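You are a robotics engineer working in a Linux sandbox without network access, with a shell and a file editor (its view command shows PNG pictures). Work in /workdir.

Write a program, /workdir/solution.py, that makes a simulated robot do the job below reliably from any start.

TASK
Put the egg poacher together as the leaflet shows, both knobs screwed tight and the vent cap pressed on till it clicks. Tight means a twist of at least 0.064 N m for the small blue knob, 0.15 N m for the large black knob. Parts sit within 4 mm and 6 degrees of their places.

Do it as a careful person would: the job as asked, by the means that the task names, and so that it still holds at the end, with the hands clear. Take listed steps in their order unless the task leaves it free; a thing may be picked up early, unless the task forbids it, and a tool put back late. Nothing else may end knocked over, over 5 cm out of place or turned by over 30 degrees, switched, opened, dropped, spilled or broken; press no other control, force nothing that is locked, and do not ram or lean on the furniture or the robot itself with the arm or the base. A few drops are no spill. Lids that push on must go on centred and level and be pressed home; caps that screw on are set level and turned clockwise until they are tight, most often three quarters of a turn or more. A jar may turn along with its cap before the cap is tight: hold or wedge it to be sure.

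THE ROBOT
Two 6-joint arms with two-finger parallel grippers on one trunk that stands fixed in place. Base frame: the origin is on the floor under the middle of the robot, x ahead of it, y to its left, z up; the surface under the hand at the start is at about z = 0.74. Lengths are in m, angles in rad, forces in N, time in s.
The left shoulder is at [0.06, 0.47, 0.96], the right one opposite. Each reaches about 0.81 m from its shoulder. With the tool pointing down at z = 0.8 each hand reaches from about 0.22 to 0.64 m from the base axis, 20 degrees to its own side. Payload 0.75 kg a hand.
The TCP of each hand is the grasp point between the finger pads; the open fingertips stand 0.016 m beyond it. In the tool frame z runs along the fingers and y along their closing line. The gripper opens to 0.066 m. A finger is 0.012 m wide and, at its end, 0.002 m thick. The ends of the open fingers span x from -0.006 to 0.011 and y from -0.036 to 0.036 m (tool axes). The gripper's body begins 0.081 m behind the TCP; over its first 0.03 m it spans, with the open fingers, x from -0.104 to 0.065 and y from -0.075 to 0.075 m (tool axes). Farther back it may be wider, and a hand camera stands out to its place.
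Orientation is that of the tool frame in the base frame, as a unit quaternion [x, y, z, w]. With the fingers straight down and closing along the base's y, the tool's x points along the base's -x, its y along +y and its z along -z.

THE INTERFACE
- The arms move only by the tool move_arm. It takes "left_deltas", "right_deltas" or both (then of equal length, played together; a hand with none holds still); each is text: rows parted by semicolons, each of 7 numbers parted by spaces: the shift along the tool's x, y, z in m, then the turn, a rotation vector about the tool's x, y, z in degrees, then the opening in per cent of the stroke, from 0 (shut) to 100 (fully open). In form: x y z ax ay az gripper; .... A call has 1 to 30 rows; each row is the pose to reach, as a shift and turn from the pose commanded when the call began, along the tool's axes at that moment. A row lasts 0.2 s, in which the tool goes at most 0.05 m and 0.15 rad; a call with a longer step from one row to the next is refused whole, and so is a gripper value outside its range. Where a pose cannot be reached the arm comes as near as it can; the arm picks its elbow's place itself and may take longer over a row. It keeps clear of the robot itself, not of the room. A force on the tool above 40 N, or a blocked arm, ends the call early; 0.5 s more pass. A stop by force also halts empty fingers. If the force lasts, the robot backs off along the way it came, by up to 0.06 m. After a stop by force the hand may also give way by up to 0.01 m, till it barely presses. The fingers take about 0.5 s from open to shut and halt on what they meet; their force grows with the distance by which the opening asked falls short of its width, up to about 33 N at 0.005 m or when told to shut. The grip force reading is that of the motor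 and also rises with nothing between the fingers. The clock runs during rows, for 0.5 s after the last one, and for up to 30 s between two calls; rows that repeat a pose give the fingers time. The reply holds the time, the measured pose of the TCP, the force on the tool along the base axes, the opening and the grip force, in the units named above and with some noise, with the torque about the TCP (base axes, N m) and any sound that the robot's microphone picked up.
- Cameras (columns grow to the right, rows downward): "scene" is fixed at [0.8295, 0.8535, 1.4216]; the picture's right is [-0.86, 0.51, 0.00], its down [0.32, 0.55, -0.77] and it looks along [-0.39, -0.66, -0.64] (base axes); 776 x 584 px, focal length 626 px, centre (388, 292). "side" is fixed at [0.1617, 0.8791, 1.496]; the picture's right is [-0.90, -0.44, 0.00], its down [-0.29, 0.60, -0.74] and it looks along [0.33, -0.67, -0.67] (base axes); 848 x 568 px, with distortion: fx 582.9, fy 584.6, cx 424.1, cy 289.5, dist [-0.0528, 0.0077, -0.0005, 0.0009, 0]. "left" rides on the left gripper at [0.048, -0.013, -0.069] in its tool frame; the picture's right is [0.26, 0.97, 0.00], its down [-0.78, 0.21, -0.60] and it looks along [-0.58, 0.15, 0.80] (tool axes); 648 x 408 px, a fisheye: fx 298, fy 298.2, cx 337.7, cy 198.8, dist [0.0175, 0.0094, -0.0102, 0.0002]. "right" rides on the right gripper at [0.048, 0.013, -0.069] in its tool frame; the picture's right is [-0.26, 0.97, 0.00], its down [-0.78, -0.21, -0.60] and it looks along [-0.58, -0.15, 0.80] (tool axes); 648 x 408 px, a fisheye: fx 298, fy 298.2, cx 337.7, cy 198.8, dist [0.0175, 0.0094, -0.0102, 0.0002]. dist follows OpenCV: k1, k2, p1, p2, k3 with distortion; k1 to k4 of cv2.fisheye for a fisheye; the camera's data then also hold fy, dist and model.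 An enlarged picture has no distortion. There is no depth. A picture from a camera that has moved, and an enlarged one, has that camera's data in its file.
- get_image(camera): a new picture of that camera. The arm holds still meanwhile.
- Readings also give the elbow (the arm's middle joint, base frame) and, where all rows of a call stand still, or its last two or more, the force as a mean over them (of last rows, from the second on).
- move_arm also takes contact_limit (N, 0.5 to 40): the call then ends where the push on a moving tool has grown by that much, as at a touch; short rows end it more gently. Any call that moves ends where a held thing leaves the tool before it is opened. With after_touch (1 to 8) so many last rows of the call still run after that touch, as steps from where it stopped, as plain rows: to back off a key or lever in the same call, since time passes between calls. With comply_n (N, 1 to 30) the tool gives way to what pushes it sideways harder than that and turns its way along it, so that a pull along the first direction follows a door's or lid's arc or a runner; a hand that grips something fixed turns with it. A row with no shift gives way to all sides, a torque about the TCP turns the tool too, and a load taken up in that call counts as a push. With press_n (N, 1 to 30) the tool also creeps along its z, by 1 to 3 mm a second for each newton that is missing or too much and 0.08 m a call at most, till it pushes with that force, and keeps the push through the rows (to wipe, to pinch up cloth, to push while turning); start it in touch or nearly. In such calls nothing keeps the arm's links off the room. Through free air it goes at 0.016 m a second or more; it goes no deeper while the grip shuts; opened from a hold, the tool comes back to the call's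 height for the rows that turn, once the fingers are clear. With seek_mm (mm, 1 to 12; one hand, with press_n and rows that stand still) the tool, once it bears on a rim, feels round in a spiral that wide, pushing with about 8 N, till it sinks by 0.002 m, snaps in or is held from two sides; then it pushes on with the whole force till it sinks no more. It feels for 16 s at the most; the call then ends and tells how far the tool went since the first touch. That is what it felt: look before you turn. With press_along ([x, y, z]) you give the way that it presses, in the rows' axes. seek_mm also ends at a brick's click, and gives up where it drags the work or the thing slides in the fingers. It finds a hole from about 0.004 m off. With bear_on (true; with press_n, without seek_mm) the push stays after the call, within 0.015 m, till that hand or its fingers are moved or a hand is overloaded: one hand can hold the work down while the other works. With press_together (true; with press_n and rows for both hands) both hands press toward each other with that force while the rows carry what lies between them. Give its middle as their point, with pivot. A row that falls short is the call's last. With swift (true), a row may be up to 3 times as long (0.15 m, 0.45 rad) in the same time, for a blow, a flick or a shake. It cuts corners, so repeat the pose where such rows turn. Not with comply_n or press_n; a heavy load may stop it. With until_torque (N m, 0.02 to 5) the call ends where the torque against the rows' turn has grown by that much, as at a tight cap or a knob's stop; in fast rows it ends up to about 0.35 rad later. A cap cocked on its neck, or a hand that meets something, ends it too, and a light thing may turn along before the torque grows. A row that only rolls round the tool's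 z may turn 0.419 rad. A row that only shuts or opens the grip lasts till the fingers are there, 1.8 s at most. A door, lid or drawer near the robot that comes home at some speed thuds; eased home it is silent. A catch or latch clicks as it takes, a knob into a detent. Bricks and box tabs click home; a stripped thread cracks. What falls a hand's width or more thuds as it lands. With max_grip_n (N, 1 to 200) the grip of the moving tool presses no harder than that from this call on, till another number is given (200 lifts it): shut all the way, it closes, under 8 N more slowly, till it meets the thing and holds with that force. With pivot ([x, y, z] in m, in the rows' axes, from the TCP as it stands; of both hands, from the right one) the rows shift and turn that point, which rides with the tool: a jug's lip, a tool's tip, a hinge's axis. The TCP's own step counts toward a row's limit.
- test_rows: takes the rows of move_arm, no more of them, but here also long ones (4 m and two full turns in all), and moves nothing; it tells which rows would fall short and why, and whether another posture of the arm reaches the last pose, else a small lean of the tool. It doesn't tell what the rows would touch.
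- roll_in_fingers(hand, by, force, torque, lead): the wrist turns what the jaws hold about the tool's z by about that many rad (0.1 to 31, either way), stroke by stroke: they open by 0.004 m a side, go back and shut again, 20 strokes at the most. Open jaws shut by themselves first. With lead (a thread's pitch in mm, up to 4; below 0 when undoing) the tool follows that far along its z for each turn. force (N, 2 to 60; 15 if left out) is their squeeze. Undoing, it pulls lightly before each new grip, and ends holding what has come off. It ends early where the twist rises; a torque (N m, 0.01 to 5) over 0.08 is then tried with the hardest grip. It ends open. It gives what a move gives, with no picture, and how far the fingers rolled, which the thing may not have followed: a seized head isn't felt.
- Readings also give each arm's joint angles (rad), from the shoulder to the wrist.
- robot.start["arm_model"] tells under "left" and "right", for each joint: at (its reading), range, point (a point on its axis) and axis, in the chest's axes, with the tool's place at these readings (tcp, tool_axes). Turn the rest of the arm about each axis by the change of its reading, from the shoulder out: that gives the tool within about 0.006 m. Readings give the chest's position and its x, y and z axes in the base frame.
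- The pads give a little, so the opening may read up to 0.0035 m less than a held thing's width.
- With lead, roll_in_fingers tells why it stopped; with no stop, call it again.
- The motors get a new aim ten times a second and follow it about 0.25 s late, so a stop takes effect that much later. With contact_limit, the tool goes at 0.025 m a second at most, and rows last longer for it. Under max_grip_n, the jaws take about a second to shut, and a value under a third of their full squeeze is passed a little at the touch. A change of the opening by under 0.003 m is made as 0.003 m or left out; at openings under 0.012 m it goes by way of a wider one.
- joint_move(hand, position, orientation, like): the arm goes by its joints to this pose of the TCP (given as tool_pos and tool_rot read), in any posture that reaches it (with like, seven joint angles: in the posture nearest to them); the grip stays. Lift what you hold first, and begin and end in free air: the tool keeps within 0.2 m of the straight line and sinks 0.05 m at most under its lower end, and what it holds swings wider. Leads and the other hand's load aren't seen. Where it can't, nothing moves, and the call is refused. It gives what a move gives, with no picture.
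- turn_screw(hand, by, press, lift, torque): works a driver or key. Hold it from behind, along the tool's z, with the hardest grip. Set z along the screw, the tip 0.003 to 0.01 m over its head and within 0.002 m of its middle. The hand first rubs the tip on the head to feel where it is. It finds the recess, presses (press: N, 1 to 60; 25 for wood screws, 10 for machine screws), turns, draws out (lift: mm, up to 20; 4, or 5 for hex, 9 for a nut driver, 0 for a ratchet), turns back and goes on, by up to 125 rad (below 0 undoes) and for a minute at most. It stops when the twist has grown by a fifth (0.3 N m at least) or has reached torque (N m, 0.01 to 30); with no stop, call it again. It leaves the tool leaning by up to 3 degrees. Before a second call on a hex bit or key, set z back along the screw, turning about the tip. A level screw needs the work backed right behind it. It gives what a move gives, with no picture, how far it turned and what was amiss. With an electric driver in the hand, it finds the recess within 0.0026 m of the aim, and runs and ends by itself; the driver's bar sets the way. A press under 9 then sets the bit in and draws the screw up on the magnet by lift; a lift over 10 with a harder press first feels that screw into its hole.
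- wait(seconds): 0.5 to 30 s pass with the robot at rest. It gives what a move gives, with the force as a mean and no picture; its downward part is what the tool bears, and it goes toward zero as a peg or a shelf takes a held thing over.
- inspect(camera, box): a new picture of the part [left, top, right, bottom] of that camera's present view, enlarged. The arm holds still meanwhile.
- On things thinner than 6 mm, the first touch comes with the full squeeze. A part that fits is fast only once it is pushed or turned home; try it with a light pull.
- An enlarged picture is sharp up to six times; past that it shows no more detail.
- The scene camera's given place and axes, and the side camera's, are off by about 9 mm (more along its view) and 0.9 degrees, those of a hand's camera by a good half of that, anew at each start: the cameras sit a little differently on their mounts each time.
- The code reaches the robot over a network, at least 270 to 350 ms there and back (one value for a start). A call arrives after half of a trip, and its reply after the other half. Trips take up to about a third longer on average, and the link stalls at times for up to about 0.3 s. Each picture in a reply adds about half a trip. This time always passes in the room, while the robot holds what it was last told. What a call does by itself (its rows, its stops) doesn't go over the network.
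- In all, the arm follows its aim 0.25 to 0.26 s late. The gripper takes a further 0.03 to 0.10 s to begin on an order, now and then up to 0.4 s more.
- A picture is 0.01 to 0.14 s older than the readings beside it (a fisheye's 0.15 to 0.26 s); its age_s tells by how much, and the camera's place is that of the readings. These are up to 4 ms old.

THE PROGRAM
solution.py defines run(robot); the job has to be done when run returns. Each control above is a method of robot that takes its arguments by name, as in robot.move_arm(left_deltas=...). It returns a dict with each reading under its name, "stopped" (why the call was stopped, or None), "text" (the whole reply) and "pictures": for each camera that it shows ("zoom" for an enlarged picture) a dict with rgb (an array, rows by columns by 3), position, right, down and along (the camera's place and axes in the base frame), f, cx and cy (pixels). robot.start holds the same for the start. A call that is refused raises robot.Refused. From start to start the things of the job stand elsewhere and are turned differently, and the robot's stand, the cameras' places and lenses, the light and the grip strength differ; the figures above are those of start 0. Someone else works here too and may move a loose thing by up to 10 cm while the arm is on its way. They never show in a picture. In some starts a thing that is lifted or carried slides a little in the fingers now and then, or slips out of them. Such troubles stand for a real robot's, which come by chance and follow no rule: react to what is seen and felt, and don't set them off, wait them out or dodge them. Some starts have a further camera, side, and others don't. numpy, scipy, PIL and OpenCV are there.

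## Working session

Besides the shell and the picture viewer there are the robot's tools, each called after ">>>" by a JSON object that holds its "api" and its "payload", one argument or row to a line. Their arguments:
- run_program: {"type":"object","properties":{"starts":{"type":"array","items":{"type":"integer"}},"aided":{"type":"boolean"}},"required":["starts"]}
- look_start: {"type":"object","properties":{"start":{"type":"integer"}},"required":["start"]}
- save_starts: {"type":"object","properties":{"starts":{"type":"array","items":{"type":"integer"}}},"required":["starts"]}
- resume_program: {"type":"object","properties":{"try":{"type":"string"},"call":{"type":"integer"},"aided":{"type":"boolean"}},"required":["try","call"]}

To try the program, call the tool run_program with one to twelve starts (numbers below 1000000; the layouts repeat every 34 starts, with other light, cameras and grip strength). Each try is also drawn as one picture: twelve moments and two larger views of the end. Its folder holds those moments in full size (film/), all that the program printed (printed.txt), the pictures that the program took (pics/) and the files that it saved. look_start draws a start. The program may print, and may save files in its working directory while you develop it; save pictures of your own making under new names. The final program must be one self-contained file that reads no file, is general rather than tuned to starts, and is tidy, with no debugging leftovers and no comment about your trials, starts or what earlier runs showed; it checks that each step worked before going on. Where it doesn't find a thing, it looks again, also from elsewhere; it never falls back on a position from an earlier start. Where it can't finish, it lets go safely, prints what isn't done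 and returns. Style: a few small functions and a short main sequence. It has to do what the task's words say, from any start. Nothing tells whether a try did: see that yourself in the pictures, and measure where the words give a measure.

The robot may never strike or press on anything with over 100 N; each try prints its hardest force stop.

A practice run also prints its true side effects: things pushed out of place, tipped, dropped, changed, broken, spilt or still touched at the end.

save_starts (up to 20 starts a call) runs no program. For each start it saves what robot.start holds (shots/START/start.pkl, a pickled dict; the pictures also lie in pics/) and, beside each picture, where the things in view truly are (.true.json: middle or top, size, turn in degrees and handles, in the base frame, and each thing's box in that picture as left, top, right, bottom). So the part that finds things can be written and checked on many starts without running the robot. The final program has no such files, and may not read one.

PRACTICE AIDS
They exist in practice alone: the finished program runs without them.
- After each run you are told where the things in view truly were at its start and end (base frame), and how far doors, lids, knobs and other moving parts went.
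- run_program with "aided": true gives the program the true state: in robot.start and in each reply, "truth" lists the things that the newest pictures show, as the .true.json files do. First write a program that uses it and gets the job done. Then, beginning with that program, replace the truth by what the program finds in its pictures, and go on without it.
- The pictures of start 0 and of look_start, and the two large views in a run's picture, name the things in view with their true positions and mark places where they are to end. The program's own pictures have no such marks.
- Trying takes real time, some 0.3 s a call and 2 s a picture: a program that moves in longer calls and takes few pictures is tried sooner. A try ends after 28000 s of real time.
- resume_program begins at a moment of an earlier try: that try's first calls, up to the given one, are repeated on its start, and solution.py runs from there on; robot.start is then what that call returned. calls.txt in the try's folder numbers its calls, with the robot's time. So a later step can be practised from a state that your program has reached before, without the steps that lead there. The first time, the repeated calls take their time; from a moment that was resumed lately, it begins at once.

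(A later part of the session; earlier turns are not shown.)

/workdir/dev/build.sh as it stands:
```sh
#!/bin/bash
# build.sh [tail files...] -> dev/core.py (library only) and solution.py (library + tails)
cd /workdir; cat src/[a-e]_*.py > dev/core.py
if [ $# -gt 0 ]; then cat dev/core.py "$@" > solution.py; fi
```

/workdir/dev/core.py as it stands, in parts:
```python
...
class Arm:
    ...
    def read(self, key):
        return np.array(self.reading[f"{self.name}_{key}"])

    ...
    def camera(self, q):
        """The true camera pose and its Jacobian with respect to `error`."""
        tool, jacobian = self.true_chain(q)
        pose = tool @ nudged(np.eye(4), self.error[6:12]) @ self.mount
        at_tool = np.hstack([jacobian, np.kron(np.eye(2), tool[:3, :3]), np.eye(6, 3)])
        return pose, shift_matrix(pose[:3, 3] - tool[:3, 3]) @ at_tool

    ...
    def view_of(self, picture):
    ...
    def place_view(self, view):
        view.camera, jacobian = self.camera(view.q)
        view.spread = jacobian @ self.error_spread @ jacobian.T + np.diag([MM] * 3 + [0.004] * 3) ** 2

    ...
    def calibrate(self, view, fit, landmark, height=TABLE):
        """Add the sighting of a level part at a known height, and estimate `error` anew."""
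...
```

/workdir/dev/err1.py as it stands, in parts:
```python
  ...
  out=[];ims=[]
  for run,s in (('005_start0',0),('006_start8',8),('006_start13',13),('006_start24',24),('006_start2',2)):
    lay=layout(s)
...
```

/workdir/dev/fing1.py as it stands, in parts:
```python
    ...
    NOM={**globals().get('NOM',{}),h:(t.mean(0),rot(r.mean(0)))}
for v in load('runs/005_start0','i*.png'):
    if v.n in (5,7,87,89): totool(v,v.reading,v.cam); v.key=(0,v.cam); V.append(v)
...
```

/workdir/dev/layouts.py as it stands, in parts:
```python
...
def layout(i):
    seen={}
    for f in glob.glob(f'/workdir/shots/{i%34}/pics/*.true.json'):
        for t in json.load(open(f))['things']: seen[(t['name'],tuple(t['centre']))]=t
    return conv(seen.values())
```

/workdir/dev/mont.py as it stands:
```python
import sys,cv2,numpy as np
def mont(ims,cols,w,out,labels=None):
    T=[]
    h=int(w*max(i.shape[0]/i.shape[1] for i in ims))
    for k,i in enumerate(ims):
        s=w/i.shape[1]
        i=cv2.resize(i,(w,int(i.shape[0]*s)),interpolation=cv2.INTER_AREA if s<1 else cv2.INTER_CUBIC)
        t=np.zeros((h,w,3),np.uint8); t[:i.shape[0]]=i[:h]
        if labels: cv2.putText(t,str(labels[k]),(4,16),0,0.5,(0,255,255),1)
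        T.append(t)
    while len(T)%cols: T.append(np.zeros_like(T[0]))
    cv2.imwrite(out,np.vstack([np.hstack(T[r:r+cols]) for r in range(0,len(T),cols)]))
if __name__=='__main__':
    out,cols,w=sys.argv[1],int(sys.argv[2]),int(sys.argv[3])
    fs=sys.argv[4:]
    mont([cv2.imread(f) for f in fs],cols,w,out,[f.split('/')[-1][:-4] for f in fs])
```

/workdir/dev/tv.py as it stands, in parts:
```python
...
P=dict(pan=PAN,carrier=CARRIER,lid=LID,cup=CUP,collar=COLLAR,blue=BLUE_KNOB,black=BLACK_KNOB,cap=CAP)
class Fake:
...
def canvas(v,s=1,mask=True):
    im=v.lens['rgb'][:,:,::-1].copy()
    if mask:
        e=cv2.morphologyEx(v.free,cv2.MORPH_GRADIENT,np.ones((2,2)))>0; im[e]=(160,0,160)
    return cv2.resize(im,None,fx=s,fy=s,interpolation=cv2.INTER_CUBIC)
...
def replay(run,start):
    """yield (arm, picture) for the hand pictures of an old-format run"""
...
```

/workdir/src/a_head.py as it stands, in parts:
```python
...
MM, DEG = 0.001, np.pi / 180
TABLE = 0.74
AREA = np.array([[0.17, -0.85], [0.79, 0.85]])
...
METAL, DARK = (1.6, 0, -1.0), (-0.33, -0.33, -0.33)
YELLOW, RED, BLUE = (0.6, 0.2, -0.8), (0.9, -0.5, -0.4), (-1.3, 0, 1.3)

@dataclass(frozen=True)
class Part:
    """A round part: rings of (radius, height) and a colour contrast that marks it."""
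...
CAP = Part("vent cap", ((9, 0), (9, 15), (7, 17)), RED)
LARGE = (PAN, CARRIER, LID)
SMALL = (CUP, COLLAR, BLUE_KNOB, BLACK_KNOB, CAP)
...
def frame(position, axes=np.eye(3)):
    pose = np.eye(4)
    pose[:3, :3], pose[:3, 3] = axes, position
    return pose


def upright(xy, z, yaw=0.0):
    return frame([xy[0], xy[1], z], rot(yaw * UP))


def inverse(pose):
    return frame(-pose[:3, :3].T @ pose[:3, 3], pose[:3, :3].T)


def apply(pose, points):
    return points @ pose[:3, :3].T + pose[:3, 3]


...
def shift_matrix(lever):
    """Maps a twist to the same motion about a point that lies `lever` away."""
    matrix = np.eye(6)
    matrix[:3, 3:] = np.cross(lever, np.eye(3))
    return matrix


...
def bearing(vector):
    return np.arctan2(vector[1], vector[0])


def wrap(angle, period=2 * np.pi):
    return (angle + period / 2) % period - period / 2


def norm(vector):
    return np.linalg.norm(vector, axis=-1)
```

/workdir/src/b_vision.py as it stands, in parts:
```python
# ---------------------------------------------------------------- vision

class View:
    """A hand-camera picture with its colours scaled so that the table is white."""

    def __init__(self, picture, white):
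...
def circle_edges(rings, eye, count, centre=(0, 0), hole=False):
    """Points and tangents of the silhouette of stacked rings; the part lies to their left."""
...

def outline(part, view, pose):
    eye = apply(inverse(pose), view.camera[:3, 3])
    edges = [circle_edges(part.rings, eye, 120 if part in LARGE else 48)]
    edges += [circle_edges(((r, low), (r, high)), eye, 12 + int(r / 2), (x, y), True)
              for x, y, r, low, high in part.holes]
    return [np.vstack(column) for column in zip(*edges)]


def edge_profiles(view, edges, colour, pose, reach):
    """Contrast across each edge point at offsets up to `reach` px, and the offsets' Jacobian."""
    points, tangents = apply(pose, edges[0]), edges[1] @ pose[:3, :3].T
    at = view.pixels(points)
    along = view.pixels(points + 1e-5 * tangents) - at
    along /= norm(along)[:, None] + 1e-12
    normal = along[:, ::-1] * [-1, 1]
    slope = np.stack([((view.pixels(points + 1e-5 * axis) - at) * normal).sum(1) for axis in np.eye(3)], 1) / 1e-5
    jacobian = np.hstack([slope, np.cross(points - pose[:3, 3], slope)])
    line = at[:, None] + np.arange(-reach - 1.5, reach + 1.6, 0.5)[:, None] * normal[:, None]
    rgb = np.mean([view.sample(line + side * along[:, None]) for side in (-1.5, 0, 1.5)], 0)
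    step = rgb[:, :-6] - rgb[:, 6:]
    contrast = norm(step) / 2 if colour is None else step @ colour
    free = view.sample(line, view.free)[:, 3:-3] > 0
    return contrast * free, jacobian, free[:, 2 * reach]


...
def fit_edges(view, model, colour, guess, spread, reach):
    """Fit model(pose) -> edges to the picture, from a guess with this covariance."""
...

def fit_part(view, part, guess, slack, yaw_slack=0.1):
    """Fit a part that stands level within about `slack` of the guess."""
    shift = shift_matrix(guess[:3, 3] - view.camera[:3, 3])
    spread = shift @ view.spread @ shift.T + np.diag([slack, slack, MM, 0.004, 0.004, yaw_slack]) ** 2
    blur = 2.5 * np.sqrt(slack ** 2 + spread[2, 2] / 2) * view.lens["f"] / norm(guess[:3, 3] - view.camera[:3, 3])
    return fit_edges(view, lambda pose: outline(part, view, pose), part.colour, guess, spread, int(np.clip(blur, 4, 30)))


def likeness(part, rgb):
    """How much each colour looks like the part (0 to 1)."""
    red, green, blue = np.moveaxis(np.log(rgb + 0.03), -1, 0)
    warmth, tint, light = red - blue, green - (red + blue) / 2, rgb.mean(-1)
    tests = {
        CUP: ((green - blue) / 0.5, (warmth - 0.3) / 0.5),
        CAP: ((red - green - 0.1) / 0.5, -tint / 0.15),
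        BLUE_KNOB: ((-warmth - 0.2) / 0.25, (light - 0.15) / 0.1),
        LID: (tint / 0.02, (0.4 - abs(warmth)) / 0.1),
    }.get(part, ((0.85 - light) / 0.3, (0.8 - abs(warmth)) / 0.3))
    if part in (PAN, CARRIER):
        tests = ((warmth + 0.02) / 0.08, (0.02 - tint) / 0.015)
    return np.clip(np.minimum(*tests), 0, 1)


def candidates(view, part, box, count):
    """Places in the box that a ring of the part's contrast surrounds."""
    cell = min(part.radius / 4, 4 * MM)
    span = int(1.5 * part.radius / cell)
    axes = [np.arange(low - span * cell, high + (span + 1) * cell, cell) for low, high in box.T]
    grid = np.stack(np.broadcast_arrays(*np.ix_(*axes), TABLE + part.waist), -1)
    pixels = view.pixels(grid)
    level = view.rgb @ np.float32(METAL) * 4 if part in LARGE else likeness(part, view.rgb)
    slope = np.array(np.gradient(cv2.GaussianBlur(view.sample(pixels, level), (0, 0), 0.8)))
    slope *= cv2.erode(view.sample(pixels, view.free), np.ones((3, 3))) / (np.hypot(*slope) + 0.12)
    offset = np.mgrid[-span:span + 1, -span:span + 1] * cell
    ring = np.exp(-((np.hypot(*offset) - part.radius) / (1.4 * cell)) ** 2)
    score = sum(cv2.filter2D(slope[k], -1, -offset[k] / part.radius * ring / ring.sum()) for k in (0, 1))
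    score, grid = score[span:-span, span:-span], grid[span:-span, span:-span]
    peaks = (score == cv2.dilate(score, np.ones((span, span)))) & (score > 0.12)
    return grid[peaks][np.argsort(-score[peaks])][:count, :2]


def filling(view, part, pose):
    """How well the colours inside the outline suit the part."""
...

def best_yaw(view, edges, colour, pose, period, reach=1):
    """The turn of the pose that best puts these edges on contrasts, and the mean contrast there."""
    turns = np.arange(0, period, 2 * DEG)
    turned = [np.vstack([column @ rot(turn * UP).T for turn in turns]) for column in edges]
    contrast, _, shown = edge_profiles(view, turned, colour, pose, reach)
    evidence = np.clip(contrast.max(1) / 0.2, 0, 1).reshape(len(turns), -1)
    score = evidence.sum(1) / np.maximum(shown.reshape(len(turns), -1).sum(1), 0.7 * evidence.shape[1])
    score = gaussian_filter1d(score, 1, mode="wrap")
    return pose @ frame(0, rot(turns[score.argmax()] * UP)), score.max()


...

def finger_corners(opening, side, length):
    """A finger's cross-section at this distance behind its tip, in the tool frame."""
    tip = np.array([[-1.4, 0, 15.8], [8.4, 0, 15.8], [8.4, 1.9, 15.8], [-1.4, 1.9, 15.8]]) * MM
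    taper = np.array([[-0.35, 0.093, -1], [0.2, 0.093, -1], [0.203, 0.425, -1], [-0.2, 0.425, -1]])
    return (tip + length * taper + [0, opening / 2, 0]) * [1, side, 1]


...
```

View /tmp/a.png

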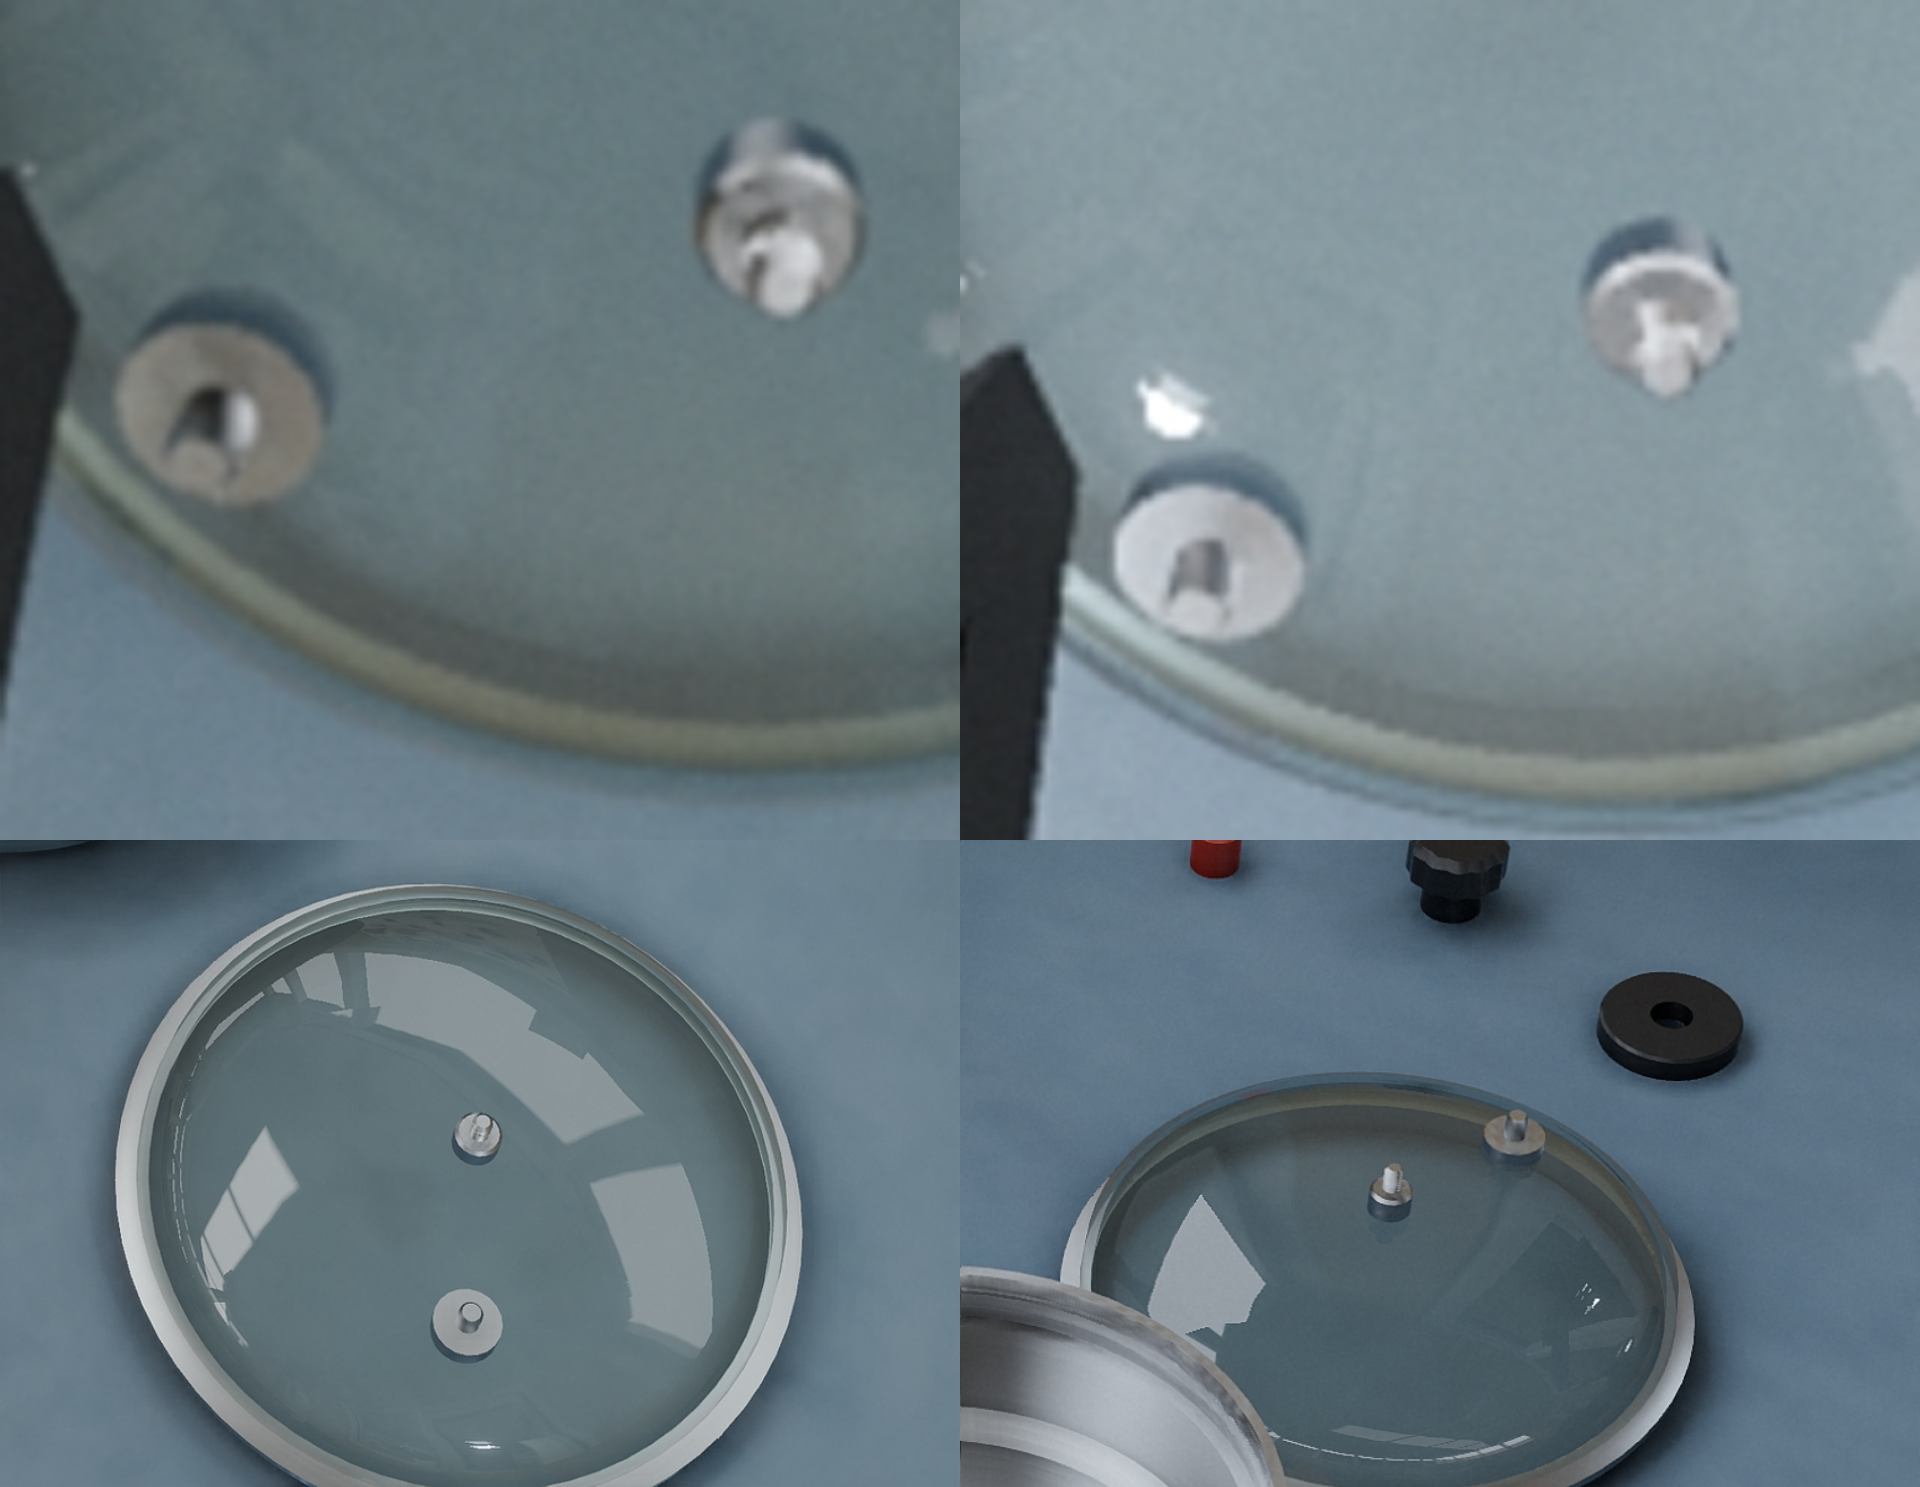

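```bash
cd /workdir; cat > /tmp/t6.py <<'E'
import sys; sys.path.insert(0,'/workdir/dev')
from tv import *
R={}
for i in range(34):
    for n,c,y in layout(i): R.setdefault(n,[]).append([*c,y])
np.set_printoptions(precision=3)
for n,v in R.items():
    v=np.array(v); print(n,len(v),'x',v[:,0].min().round(3),v[:,0].max().round(3),'y',v[:,1].min().round(3),v[:,1].max().round(3),'yaw',np.degrees(v[:,2].min()).round(),np.degrees(v[:,2].max()).round())
import json
print(open(glob.glob('shots/0/pics/*scene.true.json')[0]).read()[:2500])
st=Fake(0).start; print(st.keys()); print(st['arm_model']['left']['range'])
E
python3 /tmp/t6.py
```

```text
pan 34 x 0.38 0.574 y -0.239 0.079 yaw -99.0 -24.0
carrier 34 x 0.315 0.574 y 0.025 0.353 yaw -180.0 -41.0
cup 136 x 0.291 0.777 y -0.068 0.592 yaw -179.0 180.0
lid 34 x 0.415 0.658 y -0.445 -0.149 yaw -150.0 -23.0
collar 34 x 0.22 0.751 y -0.661 -0.09 yaw -159.0 179.0
blue 34 x 0.265 0.681 y -0.199 0.318 yaw -172.0 152.0
black 34 x 0.271 0.762 y -0.697 -0.158 yaw -176.0 162.0
cap 34 x 0.257 0.755 y -0.657 -0.286 yaw -166.0 177.0
leaflet 1 x 0.791 0.791 y 0.289 0.289 yaw -86.0 -86.0
{"time_s": 0.0, "things": [{"name": "poacher pan", "centre": [0.562, -0.054, 0.771], "size": [0.349, 0.208, 0.062], "yaw": -44.0, "tilt": 0, "foot_top_z": [0.74, 0.802], "box": [174, 202, 360, 293]}, {"name": "cup carrier", "centre": [0.522, 0.284, 0.751], "size": [0.196, 0.196, 0.023], "yaw": -72.0, "tilt": 0, "foot_top_z": [0.74, 0.763], "box": [311, 318, 443, 415]}, {"name": "yellow poaching cup", "centre": [0.301, 0.448, 0.764], "size": [0.07, 0.07, 0.049], "yaw": -86.0, "tilt": 0, "foot_top_z": [0.74, 0.789], "box": [542, 337, 593, 387]}, {"name": "yellow poaching cup", "centre": [0.438, 0.561, 0.764], "size": [0.07, 0.07, 0.049], "yaw": -35.0, "tilt":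 0, "foot_top_z": [0.74, 0.789], "box": [519, 439, 577, 491]}, {"name": "yellow poaching cup", "centre": [0.598, 0.499, 0.764], "size": [0.07, 0.07, 0.049], "yaw": 111.0, "tilt": 0, "foot_top_z": [0.74, 0.789], "box": [381, 458, 440, 513]}, {"name": "yellow poaching cup", "centre": [0.662, 0.208, 0.764], "size": [0.07, 0.07, 0.049], "yaw": 161.0, "tilt": 0, "foot_top_z": [0.74, 0.789], "box": [244, 336, 292, 377]}, {"name": "glass poacher lid", "centre": [0.524, -0.227, 0.771], "size": [0.208, 0.208, 0.062], "yaw": -130.0, "tilt": 0, "foot_top_z": [0.74, 0.802], "box": [199, 170, 303, 232]}, {"name": "black heat collar", "centre": [0.298, -0.385, 0.744], "size": [0.05, 0.05, 0.008], "yaw": -69.0, "tilt": 0, "foot_top_z": [0.74, 0.748], "box": [308, 142, 330, 155]}, {"name": "small blue knob", "centre": [0.301, 0.312, 0.75], "size": [0.024, 0.024, 0.021], "yaw": -117.0, "tilt": 0, "foot_top_z": [0.74, 0.761], "box": [499, 309, 515, 327]}, {"name": "large black knob", "centre": [0.569, -0.46, 0.754], "size": [0.036, 0.036, 0.029], "yaw": -161.0, "tilt": 0, "foot_top_z": [0.74, 0.769], "box": [186, 152, 203, 169]}, {"name": "red vent cap", "centre": [0.736, -0.286, 0.748], "size": [0.018, 0.018, 0.017], "yaw": 10.0, "tilt": 0, "foot_top_z": [0.74, 0.757], "box": [133, 215, 145, 227]}]}
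dict_keys(['stopped', 'text', 'time_s', 'left_tool_pos', 'left_tool_rot', 'left_force', 'left_ft_torque', 'left_opening', 'left_grip_force', 'left_joint angles', 'left_elbow', 'right_tool_pos', 'right_tool_rot', 'right_force', 'right_ft_torque', 'right_opening', 'right_grip_force', 'right_joint angles', 'right_elbow', 'chest position', 'chest axes', 'pictures', 'arm_model'])
[[-3.05433, 3.05433], [-1.81514, 1.22173], [0.0, 0.0], [0.03491, 3.10669], [-3.05433, 3.05433], [-1.8326, 2.19911], [-3.05433, 3.05433]]
```

```bash
cd /workdir; python3 - <<'E'
import cv2,numpy as np,glob
fs=['runs/006_start8/z003_scene_pan.png','runs/006_start8/z011_side_pan.png','runs/006_start8/z005_scene_cup.png','runs/006_start8/z013_side_cup.png','runs/006_start24/z005_scene_cup.png','runs/006_start24/z013_side_cup.png']
import sys; sys.path.insert(0,'dev')
from mont import mont
mont([cv2.imread(f) for f in fs],3,640,'/tmp/a.png')
E
```

```text
(no output)
```

View /tmp/a.png

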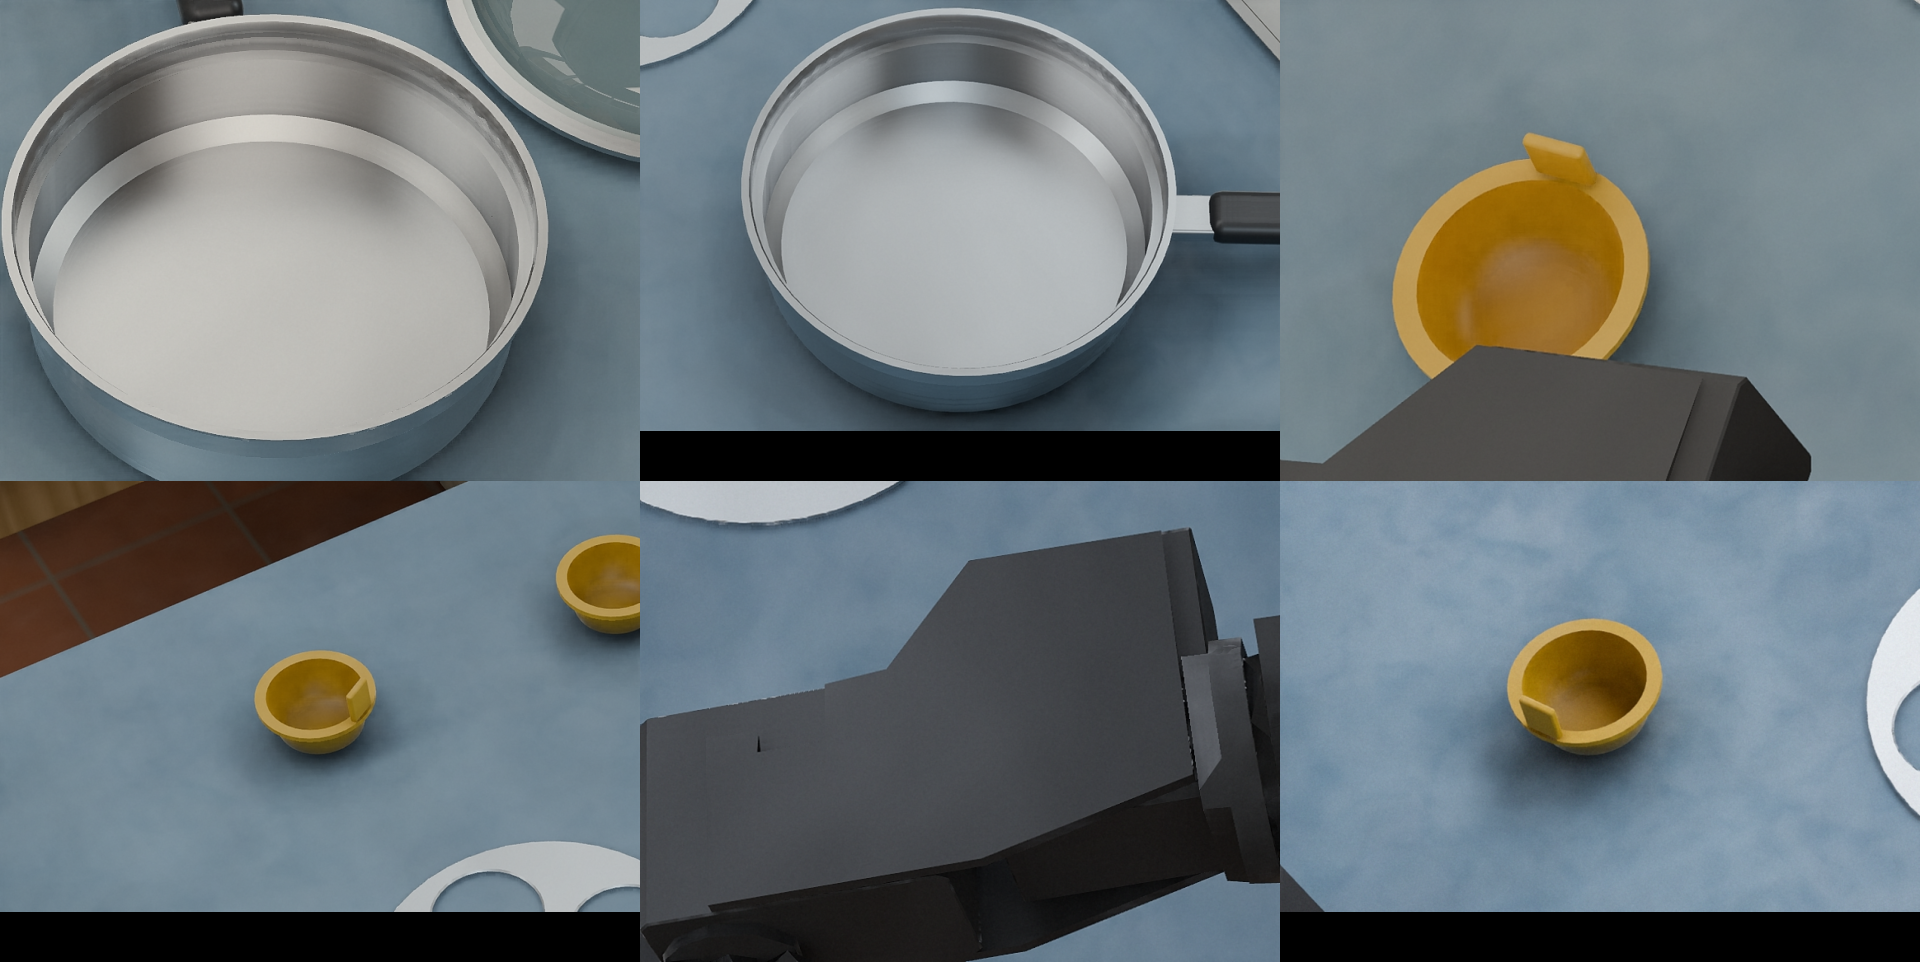

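```bash
cd /workdir; python3 - <<'E'
import re
a=open('src/a_head.py').read()
old=a[a.index('@dataclass(frozen=True)\nclass Part'):a.index('LARGE = (')]
new='''@dataclass(frozen=True, eq=False)
class Part:
    """A round part: rings of (radius, height), a colour contrast that marks it, and details.

    Holes and discs are (x, y, radius, low, high); a block is (near, far, half width, low, high).
    """
    name: str
    rings: tuple
    colour: tuple
    count: int = 1
    holes: tuple = ()
    discs: tuple = ()
    block: tuple = ()
    period: float = 0

    @property
    def radius(self):
        return max(r for r, _ in self.rings) * MM

    @property
    def waist(self):
        return np.mean([z for r, z in self.rings if r * MM == self.radius]) * MM


CUP_HOLES = tuple((56 * np.cos(a), 56 * np.sin(a), 32, 0, 2.5) for a in np.arange(45, 360, 90) * DEG)
PAN = Part("pan", ((104, 62),), METAL, block=(125, 245, 13, 46, 60), period=360 * DEG)
CARRIER = Part("carrier", ((98, 1), (98, 2.5)), METAL, holes=CUP_HOLES, period=90 * DEG)
LID = Part("lid", ((104, 10.5),), METAL, discs=((0, 0, 7, 54, 54), (56, 0, 10, 48.5, 48.5)), period=360 * DEG)
CUP = Part("cup", ((20, 0), (35, 26), (35, 29)), YELLOW, count=4, block=(29.5, 33.5, 9, 29, 49), period=360 * DEG)
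COLLAR = Part("collar", ((25, 0), (25, 8)), DARK, holes=((0, 0, 7.45, 0, 8),))
BLUE_KNOB = Part("blue knob", ((8.5, 0), (11.6, 8), (11.6, 20)), BLUE)
BLACK_KNOB = Part("black knob", ((10.5, 0), (17.5, 15), (17.5, 28)), DARK)
CAP = Part("vent cap", ((9, 0), (9, 15), (7, 17)), RED)
'''
open('src/a_head.py','w').write(a.replace(old,new))
b=open('src/b_vision.py').read()
old=b[b.index('def outline('):b.index('def edge_profiles')]
new='''def block_edges(block, eye, count=30):
    """Points and tangents of a block's silhouette."""
    near, far, half, low, high = block
    corners = np.array([[x, y, z] for x in (near, far) for y in (-half, half) for z in (low, high)]) * MM
    shadow = (corners[:, :2] - eye[:2]) / (eye[2] - corners[:, 2:])
    hull = cv2.convexHull(np.float32(shadow), returnPoints=False)[:, 0]
    loop = np.r_[hull, hull[0]]
    run = np.r_[0, np.cumsum(norm(np.diff(shadow[loop], axis=0)))]
    at = (np.arange(count) + 0.5) / count * run[-1]
    sides = np.diff(corners[loop], axis=0)[np.searchsorted(run, at) - 1]
    return np.transpose([np.interp(at, run, column) for column in corners[loop].T]), sides / norm(sides)[:, None]


def outline(part, view, pose, rings=True, details=True):
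    """A part's edges as this view sees them, in the part's frame."""
    eye = apply(inverse(pose), view.camera[:3, 3])
    edges = [circle_edges(part.rings, eye, 120 if part in LARGE else 48)] * rings
    for x, y, r, low, high in (part.holes + part.discs) * details:
        edges.append(circle_edges(((r, low), (r, high)), eye, 28, (x, y), bool(part.holes)))
    if part.block and not rings:
        edges.append(block_edges(part.block, eye))
    return [np.vstack(column) for column in zip(*edges)]


'''
b=b.replace(old,new)
old=b[b.index('def fit_part('):b.index('def likeness')]
new='''def fit_part(view, part, guess, slack, details=True):
    """Fit a part that stands level within about `slack` of the guess."""
    shift = shift_matrix(guess[:3, 3] - view.camera[:3, 3])
    spread = shift @ view.spread @ shift.T + np.diag([slack, slack, MM, 0.004, 0.004, 0.1]) ** 2
    blur = 2.5 * np.sqrt(slack ** 2 + spread[2, 2] / 2) * view.lens["f"] / norm(guess[:3, 3] - view.camera[:3, 3])
    return fit_edges(view, lambda pose: outline(part, view, pose, True, details), part.colour, guess, spread,
                     int(np.clip(blur, 4, 30)))


'''
b=b.replace(old,new)
old=b[b.index('def best_yaw('):b.index('def finger_corners')]
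new='''def yaw_scores(view, part, pose):
    """How well the part's details show at each yaw, in steps of YAW_STEP."""
    points, tangents = [], []
    for yaw in np.arange(0, part.period - 1e-6, YAW_STEP):
        turned = pose @ upright((0, 0), 0, yaw - bearing(pose[:, 0]))
        edges = outline(part, view, turned, rings=False)
        points.append(apply(turned, edges[0]))
        tangents.append(edges[1] @ turned[:3, :3].T)
    colour = {PAN: DARK, CUP: (1.0, 0.3, -0.3)}.get(part, part.colour)
    contrast, _, shown = edge_profiles(view, (np.vstack(points), np.vstack(tangents)), colour, np.eye(4),
                                       1 if part is CUP else 3)
    evidence = np.clip(contrast.max(1) / 0.2, 0, 1).reshape(len(points), -1)
    score = evidence.sum(1) / np.maximum(shown.reshape(len(points), -1).sum(1), 0.7 * evidence.shape[1])
    return gaussian_filter1d(score, 1, mode="wrap")


def find(view, part, box=AREA, height=TABLE):
    """Well-matching fits of the part standing inside the box, best first."""
    fits = []
    for xy in candidates(view, part, box, height):
        fit = fit_part(view, part, upright(xy, height), 8 * MM if part in LARGE else 4 * MM, not part.period)
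        if part in (CARRIER, LID):
            yaw = yaw_scores(view, part, fit.pose).argmax() * YAW_STEP
            fit = fit_part(view, part, upright(fit.xy, height, yaw), 3 * MM)
        fit.fill = filling(view, part, fit.pose)
        fits.append(fit)
    return sorted(fits, key=lambda fit: -fit.match)


'''
b=b.replace(old,new)
b=b.replace('def candidates(view, part, box, count):','def candidates(view, part, box, height):').replace('TABLE + part.waist), -1)','height + part.waist), -1)').replace('[:count, :2]','[:part.count + 2, :2]')
b=b.replace('# ---------------------------------------------------------------- vision\n','# ---------------------------------------------------------------- vision\n\nYAW_STEP = 3 * DEG\n\n')
open('src/b_vision.py','w').write(b)
E
bash dev/build.sh; cat > /tmp/t3.py <<'E'
import sys; sys.path.insert(0,'/workdir/dev')
from tv import *
ims=[];SM={n:[] for n in P}; Y={n:[] for n in P}
for run,s in (('005_start0',0),('006_start8',8),('006_start13',13),('006_start24',24),('006_start2',2)):
    lay=layout(s); VV=[]
    for a,p,n in replay('runs/'+run,s):
        v=a.view_of(p)
        for k in('carrier','pan','lid'):
            for f in find(v,P[k])[:3]:
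                if f.match>.5 and f.shown>.5 and f.fill>.35: a.calibrate(v,f,P[k].name); break
        VV.append((a,v,n))
    for a in {x[0] for x in VV}:
        print(s,a.name,len(a.sightings),'dq',np.degrees(a.error[:6]),'mount',a.error[6:9]*1000,np.degrees(a.error[9:12]),'base',a.error[12:]*1000)
        for k in('carrier','pan','lid'):
            c=[x[1] for x in lay if x[0]==k][0]; E=np.array([np.r_[((a.camera(q)[0]@seen)[:3,3]-[*c,TABLE])*1000,np.degrees((a.camera(q)[0]@seen)[:2,2])] for q,seen,w,m,z in a.sightings if m==k])
            if len(E): print('     ',k,len(E),np.median(E,0),'sd',E.std(0))
    for a,v,n in VV:
        a.place_view(v); im=canvas(v)
        for k in SM:
            for f in find(v,P[k]):
                t=min([x for x in lay if x[0]==k],key=lambda x:norm(f.xy-x[1])); e=f.xy-t[1]; SM[k].append((norm(e)*1000,f.match,f.shown,f.fill,norm(f.pose[:3,3]-v.camera[:3,3]),(f.pose[2,3]-TABLE)*1000))
                if P[k].period and norm(e)<.02 and f.match>.4 and f.shown>.5:
                    sc=yaw_scores(v,P[k],f.pose); Y[k].append((np.degrees(wrap(sc.argmax()*YAW_STEP-t[2],P[k].period)),sc.max(),np.median(sc),SM[k][-1][4]))
for k,R in SM.items():
    R=np.array(R); g=(R[:,0]<20)&(R[:,2]>.4)
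    print(k,g.sum(),'true err,match,shown,fill,dist,dz pct10/50/90\n',np.percentile(R[g]*[1,100,100,100,100,1],[10,50,90],axis=0),'\n false',sorted([tuple(int(100*y) for y in x[1:4]) for x in R[R[:,0]>20] if x[3]>.3 and x[2]>.4])[-8:])
    if Y[k]: print('  yaw',' '.join('%d/%.2f/%.2f@%.2f'%y for y in sorted(Y[k],key=lambda y:y[3])[:40]))
E
time python3 /tmp/t3.py
```

```text
0 left 23 dq [ 0.7  0.2 -0.2 -2.7 -0.9 -0.4] mount [-0.3  0.2 -0. ] [-0.1  0.1  0. ] base [ 0.  -0.  -0.2]
      carrier 19 [ 4.6  4.2 -0.2 -0.   0.1] sd [1.  0.7 0.4 0.1 0.1]
      pan 4 [ 5.3  5.2  0.3 -0.1  0.1] sd [0.1 0.6 0.4 0.1 0. ]
0 right 11 dq [ 0.5 -0.1  0.2 -2.  -0.6 -2.3] mount [-0.1 -0.  -0. ] [ 0.2  0.1 -0.1] base [-0.  -0.   0.5]
      carrier 4 [-0.2  4.  -1.1  0.1  0.1] sd [1.7 3.1 0.7 0.2 0.1]
      pan 3 [-2.  -6.4  2.  -0.  -0.3] sd [1.6 1.5 0.4 0.1 0.1]
      lid 4 [-0.  -3.9 -0.7  0.   0.2] sd [0.8 0.4 0.8 0.2 0.2]
8 right 1 dq [-0.7 -1.1  0.4  2.8 -2.3 -0. ] mount [-0.  0. -0.] [-0.1 -0.  -0. ] base [-0.  -0.   0.8]
      pan 1 [14.9 23.8  0.7  0.1  0.3] sd [0. 0. 0. 0. 0.]
8 left 7 dq [ 0.1 -0.1  0.  -0.5 -0.6 -0.8] mount [-0.5 -0.1  0. ] [ 0.  -0.2  0. ] base [ 0.   0.  -0.3]
      carrier 5 [ 3.7  1.4  0.  -0.   0. ] sd [0.5 0.3 0.3 0.1 0.1]
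      pan 2 [ 1.8  5.2 -0.1 -0.1 -0.1] sd [1.2 0.4 0.1 0.  0. ]
13 left 10 dq [ 0.2 -0.2  0.  -0.8 -0.9 -0.7] mount [ 0.8 -0.1  0. ] [0.3 0.1 0. ] base [ 0.   0.  -1.4]
      carrier 9 [ 3.3  1.7  0.  -0.  -0. ] sd [0.3 0.7 0.3 0.1 0.1]
      pan 1 [ 5.   0.9 -0.2 -0.1  0. ] sd [0. 0. 0. 0. 0.]
13 right 2 dq [-0.5  0.3 -0.2  2.   0.7 -0.9] mount [-0.1  0.  -0. ] [ 0.   0.1 -0. ] base [ 0.  -0.   1.5]
      lid 2 [-1.2 -0.1 -0.1 -0.  -0.1] sd [0.2 0.3 0.4 0.2 0.1]
24 left 11 dq [ 0.5 -0.1 -0.1 -2.2 -2.3 -0.8] mount [-0.5 -0.   0.1] [0.1 0.  0. ] base [ 0.   0.  -1.7]
      carrier 9 [ 9.8  2.8 -0.1  0.1  0. ] sd [0.6 0.3 0.3 0.1 0.1]
      pan 2 [ 7.9  5.3  0.7 -0.   0.2] sd [0.9 1.9 0.1 0.2 0.1]
24 right 5 dq [ 0.3  0.3 -0.3 -1.2 -1.2  3. ] mount [-0.2 -0.  -0. ] [-0.2 -0.   0.1] base [-0.  -0.   1.6]
      pan 2 [ 4.2 -2.2  0.6  0.1 -0.1] sd [0.1 0.5 0.1 0.1 0.3]
      lid 3 [ 4.3 -2.4 -0.4 -0.1  0.3] sd [0.2 0.4 0.3 0.1 0.1]
2 right 5 dq [ 0.1 -0.2  0.3 -0.2  1.3  2. ] mount [ 0.2 -0.1  0. ] [ 0.  -0.1  0. ] base [0.  0.  0.5]
      lid 5 [-6.  -1.1 -0.1  0.1  0.1] sd [0.5 0.3 0.4 0.1 0.2]
2 left 11 dq [-0.4  0.  -0.2  1.6 -0.6  3.4] mount [-0.3  0.   0. ] [ 0.2  0.2 -0.1] base [-0.   0.  -0.5]
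      carrier 6 [ 3.1 -0.9  0.1  0.2 -0. ] sd [0.3 0.3 0.4 0.1 0.1]
      pan 5 [ 2.  -1.4  0.4 -0.1 -0. ] sd [2.6 1.8 0.5 0.1 0.2]
pan 35 true err,match,shown,fill,dist,dz pct10/50/90
 [[ 2.7 58.4 43.7 95.  29.5 -0. ]
 [ 5.7 70.7 54.2 97.  37.8  0.5]
 [ 8.3 87.  87.8 98.  52.2  1.5]] 
 false [(19, 100, 97), (23, 67, 97), (23, 100, 80), (25, 45, 52), (27, 45, 47), (28, 59, 45), (37, 65, 97), (57, 56, 97)]
  yaw 75/0.42/0.07@0.26 -55/0.28/0.07@0.28 49/0.37/0.09@0.29 65/0.52/0.11@0.30 96/0.50/0.13@0.31 -5/0.42/0.12@0.32 76/0.31/0.11@0.35 -58/0.39/0.09@0.36 139/0.43/0.10@0.36 60/0.47/0.08@0.37 -65/0.47/0.13@0.37 88/0.52/0.12@0.39 -13/0.45/0.09@0.39 0/0.51/0.06@0.43 -27/0.47/0.05@0.43 5/0.62/0.09@0.44 -65/0.48/0.10@0.52 94/0.45/0.13@0.52 158/0.52/0.06@0.53 152/0.82/0.06@0.57 -9/0.92/0.25@0.69
carrier 59 true err,match,shown,fill,dist,dz pct10/50/90
 [[ 3.3 55.9 52.4 96.9 16.1 -0.5]
 [ 5.8 67.2 71.1 97.5 28.2 -0.1]
 [10.3 83.6 99.  98.  57.3  0.6]] 
 false [(21, 90, 56), (22, 76, 81), (23, 42, 67), (25, 41, 73), (25, 56, 81), (27, 100, 97), (28, 81, 86), (29, 90, 97)]
  yaw 0/0.85/0.12@0.13 0/0.91/0.12@0.14 2/0.85/0.14@0.14 0/0.88/0.12@0.14 1/0.92/0.17@0.15 0/0.90/0.12@0.15 0/0.93/0.13@0.16 0/0.93/0.13@0.16 0/0.93/0.13@0.16 0/0.93/0.13@0.16 0/0.89/0.13@0.17 0/0.90/0.14@0.17 0/0.92/0.14@0.18 2/0.89/0.15@0.19 2/0.91/0.15@0.19 1/0.92/0.18@0.19 0/0.94/0.16@0.19 1/0.94/0.18@0.19 0/0.95/0.14@0.20 0/0.95/0.14@0.20 2/0.92/0.14@0.20 1/0.96/0.19@0.21 0/0.95/0.16@0.21 0/0.58/0.13@0.23 0/0.87/0.32@0.25 0/0.89/0.32@0.25 0/0.97/0.20@0.27 0/0.98/0.23@0.27 2/0.97/0.20@0.28 0/0.99/0.20@0.29 1/0.98/0.25@0.29 0/0.99/0.20@0.29 1/1.00/0.31@0.30 1/1.00/0.31@0.30 1/0.99/0.31@0.30 1/0.94/0.29@0.31 0/0.96/0.28@0.31 0/1.02/0.23@0.33 0/0.99/0.32@0.33 0/1.00/0.34@0.35
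lid 37 true err,match,shown,fill,dist,dz pct10/50/90
 [[ 2.9 29.2 53.8 49.4 17.1 -1.4]
 [ 4.4 49.2 73.3 67.9 27.6 -0.4]
 [ 6.3 66.3 94.9 75.7 42.5  0.4]] 
 false [(9, 87, 60), (10, 68, 56), (10, 100, 50), (12, 100, 46), (12, 100, 50), (15, 68, 47), (25, 84, 40), (28, 52, 43)]
  yaw 0/0.84/0.68@0.17 -1/0.93/0.63@0.20 0/0.90/0.67@0.20 1/0.89/0.71@0.20 -1/0.82/0.58@0.20 1/0.91/0.61@0.20 0/0.96/0.73@0.20 0/0.85/0.58@0.20 -1/0.88/0.62@0.20 1/0.96/0.63@0.21 1/0.92/0.56@0.21 2/0.85/0.62@0.25 1/0.91/0.59@0.25 1/0.85/0.61@0.25 -1/0.46/0.00@0.28 1/0.99/0.61@0.30 -1/0.98/0.58@0.30 0/0.98/0.58@0.30 1/0.95/0.56@0.31 -1/0.89/0.63@0.33 166/0.61/0.02@0.35 -1/0.90/0.67@0.38 34/0.26/0.00@0.40 -8/0.92/0.66@0.40 3/0.38/0.00@0.46 -70/0.98/0.61@0.54
cup 121 true err,match,shown,fill,dist,dz pct10/50/90
 [[  2.2  33.4  52.1  96.2  22.6  -1.3]
 [  6.4  69.5 100.   98.   37.8  -0.4]
 [ 11.6  86.5 100.   98.   70.    0.6]] 
 false [(23, 68, 53), (24, 70, 62), (24, 77, 79), (25, 85, 97), (27, 68, 77), (29, 100, 97), (32, 68, 68), (32, 100, 97)]
  yaw -105/0.81/0.30@0.18 -80/0.85/0.29@0.19 -80/0.86/0.28@0.19 -108/0.72/0.33@0.19 -87/0.84/0.32@0.19 2/0.74/0.23@0.19 12/0.75/0.34@0.20 83/0.77/0.31@0.20 90/0.75/0.41@0.20 81/0.73/0.41@0.20 -92/0.87/0.35@0.21 83/0.83/0.30@0.21 1/0.58/0.32@0.24 36/0.53/0.23@0.25 37/0.60/0.24@0.25 -98/0.60/0.20@0.26 98/0.65/0.31@0.27 -110/0.72/0.20@0.27 2/0.67/0.35@0.27 -49/0.69/0.40@0.27 -71/0.58/0.16@0.27 3/0.78/0.36@0.28 42/0.66/0.36@0.28 -39/0.49/0.22@0.28 -137/0.68/0.18@0.29 -131/0.56/0.18@0.29 -78/0.62/0.32@0.30 -137/0.65/0.29@0.30 -5/0.90/0.26@0.31 -66/0.74/0.32@0.32 135/0.91/0.42@0.32 37/0.67/0.40@0.32 -2/0.79/0.26@0.32 63/0.89/0.43@0.33 3/0.84/0.06@0.33 -78/0.70/0.42@0.33 53/0.69/0.38@0.34 -80/0.95/0.64@0.34 15/0.47/0.21@0.34 -58/0.90/0.32@0.35
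collar 28 true err,match,shown,fill,dist,dz pct10/50/90
 [[  2.5  36.7  72.4  71.   25.4  -1.3]
 [  6.   54.2 100.   98.   35.4   0.1]
 [ 16.   65.2 100.   98.   77.1   0.9]] 
 false [(22, 100, 97), (23, 100, 52), (27, 100, 65), (28, 100, 97), (29, 100, 33), (37, 100, 58), (41, 100, 97), (46, 100, 97)]
blue 42 true err,match,shown,fill,dist,dz pct10/50/90
 [[  2.6  30.  100.   38.6  11.9  -2.1]
 [  6.5  49.9 100.   80.   30.9  -0.5]
 [  9.6  64.1 100.   98.   54.9   0.7]] 
 false [(24, 100, 97), (30, 100, 88), (33, 100, 96), (59, 100, 86), (65, 100, 88)]
black 21 true err,match,shown,fill,dist,dz pct10/50/90
 [[  2.7  31.4  93.8  86.6  28.2  -2.9]
 [  6.4  43.5 100.   97.   34.2  -1.5]
 [  9.6  68.9 100.   98.   46.4   1.3]] 
 false [(42, 100, 97), (43, 100, 81), (43, 100, 97), (45, 100, 37), (45, 100, 97), (47, 100, 97), (48, 100, 69), (49, 100, 97)]
cap 63 true err,match,shown,fill,dist,dz pct10/50/90
 [[  2.7  33.5  79.6  95.9  26.9  -4.3]
 [  8.2  45.  100.   98.   43.2  -1.3]
 [ 13.6  83.2 100.   98.   68.4   2.5]] 
 false [(43, 60, 37), (44, 100, 68), (45, 100, 94), (54, 100, 77), (59, 100, 82), (61, 100, 97), (62, 50, 94), (63, 100, 93)]
real	2m22.185s
user	3m47.061s
sys	0m5.892s
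```

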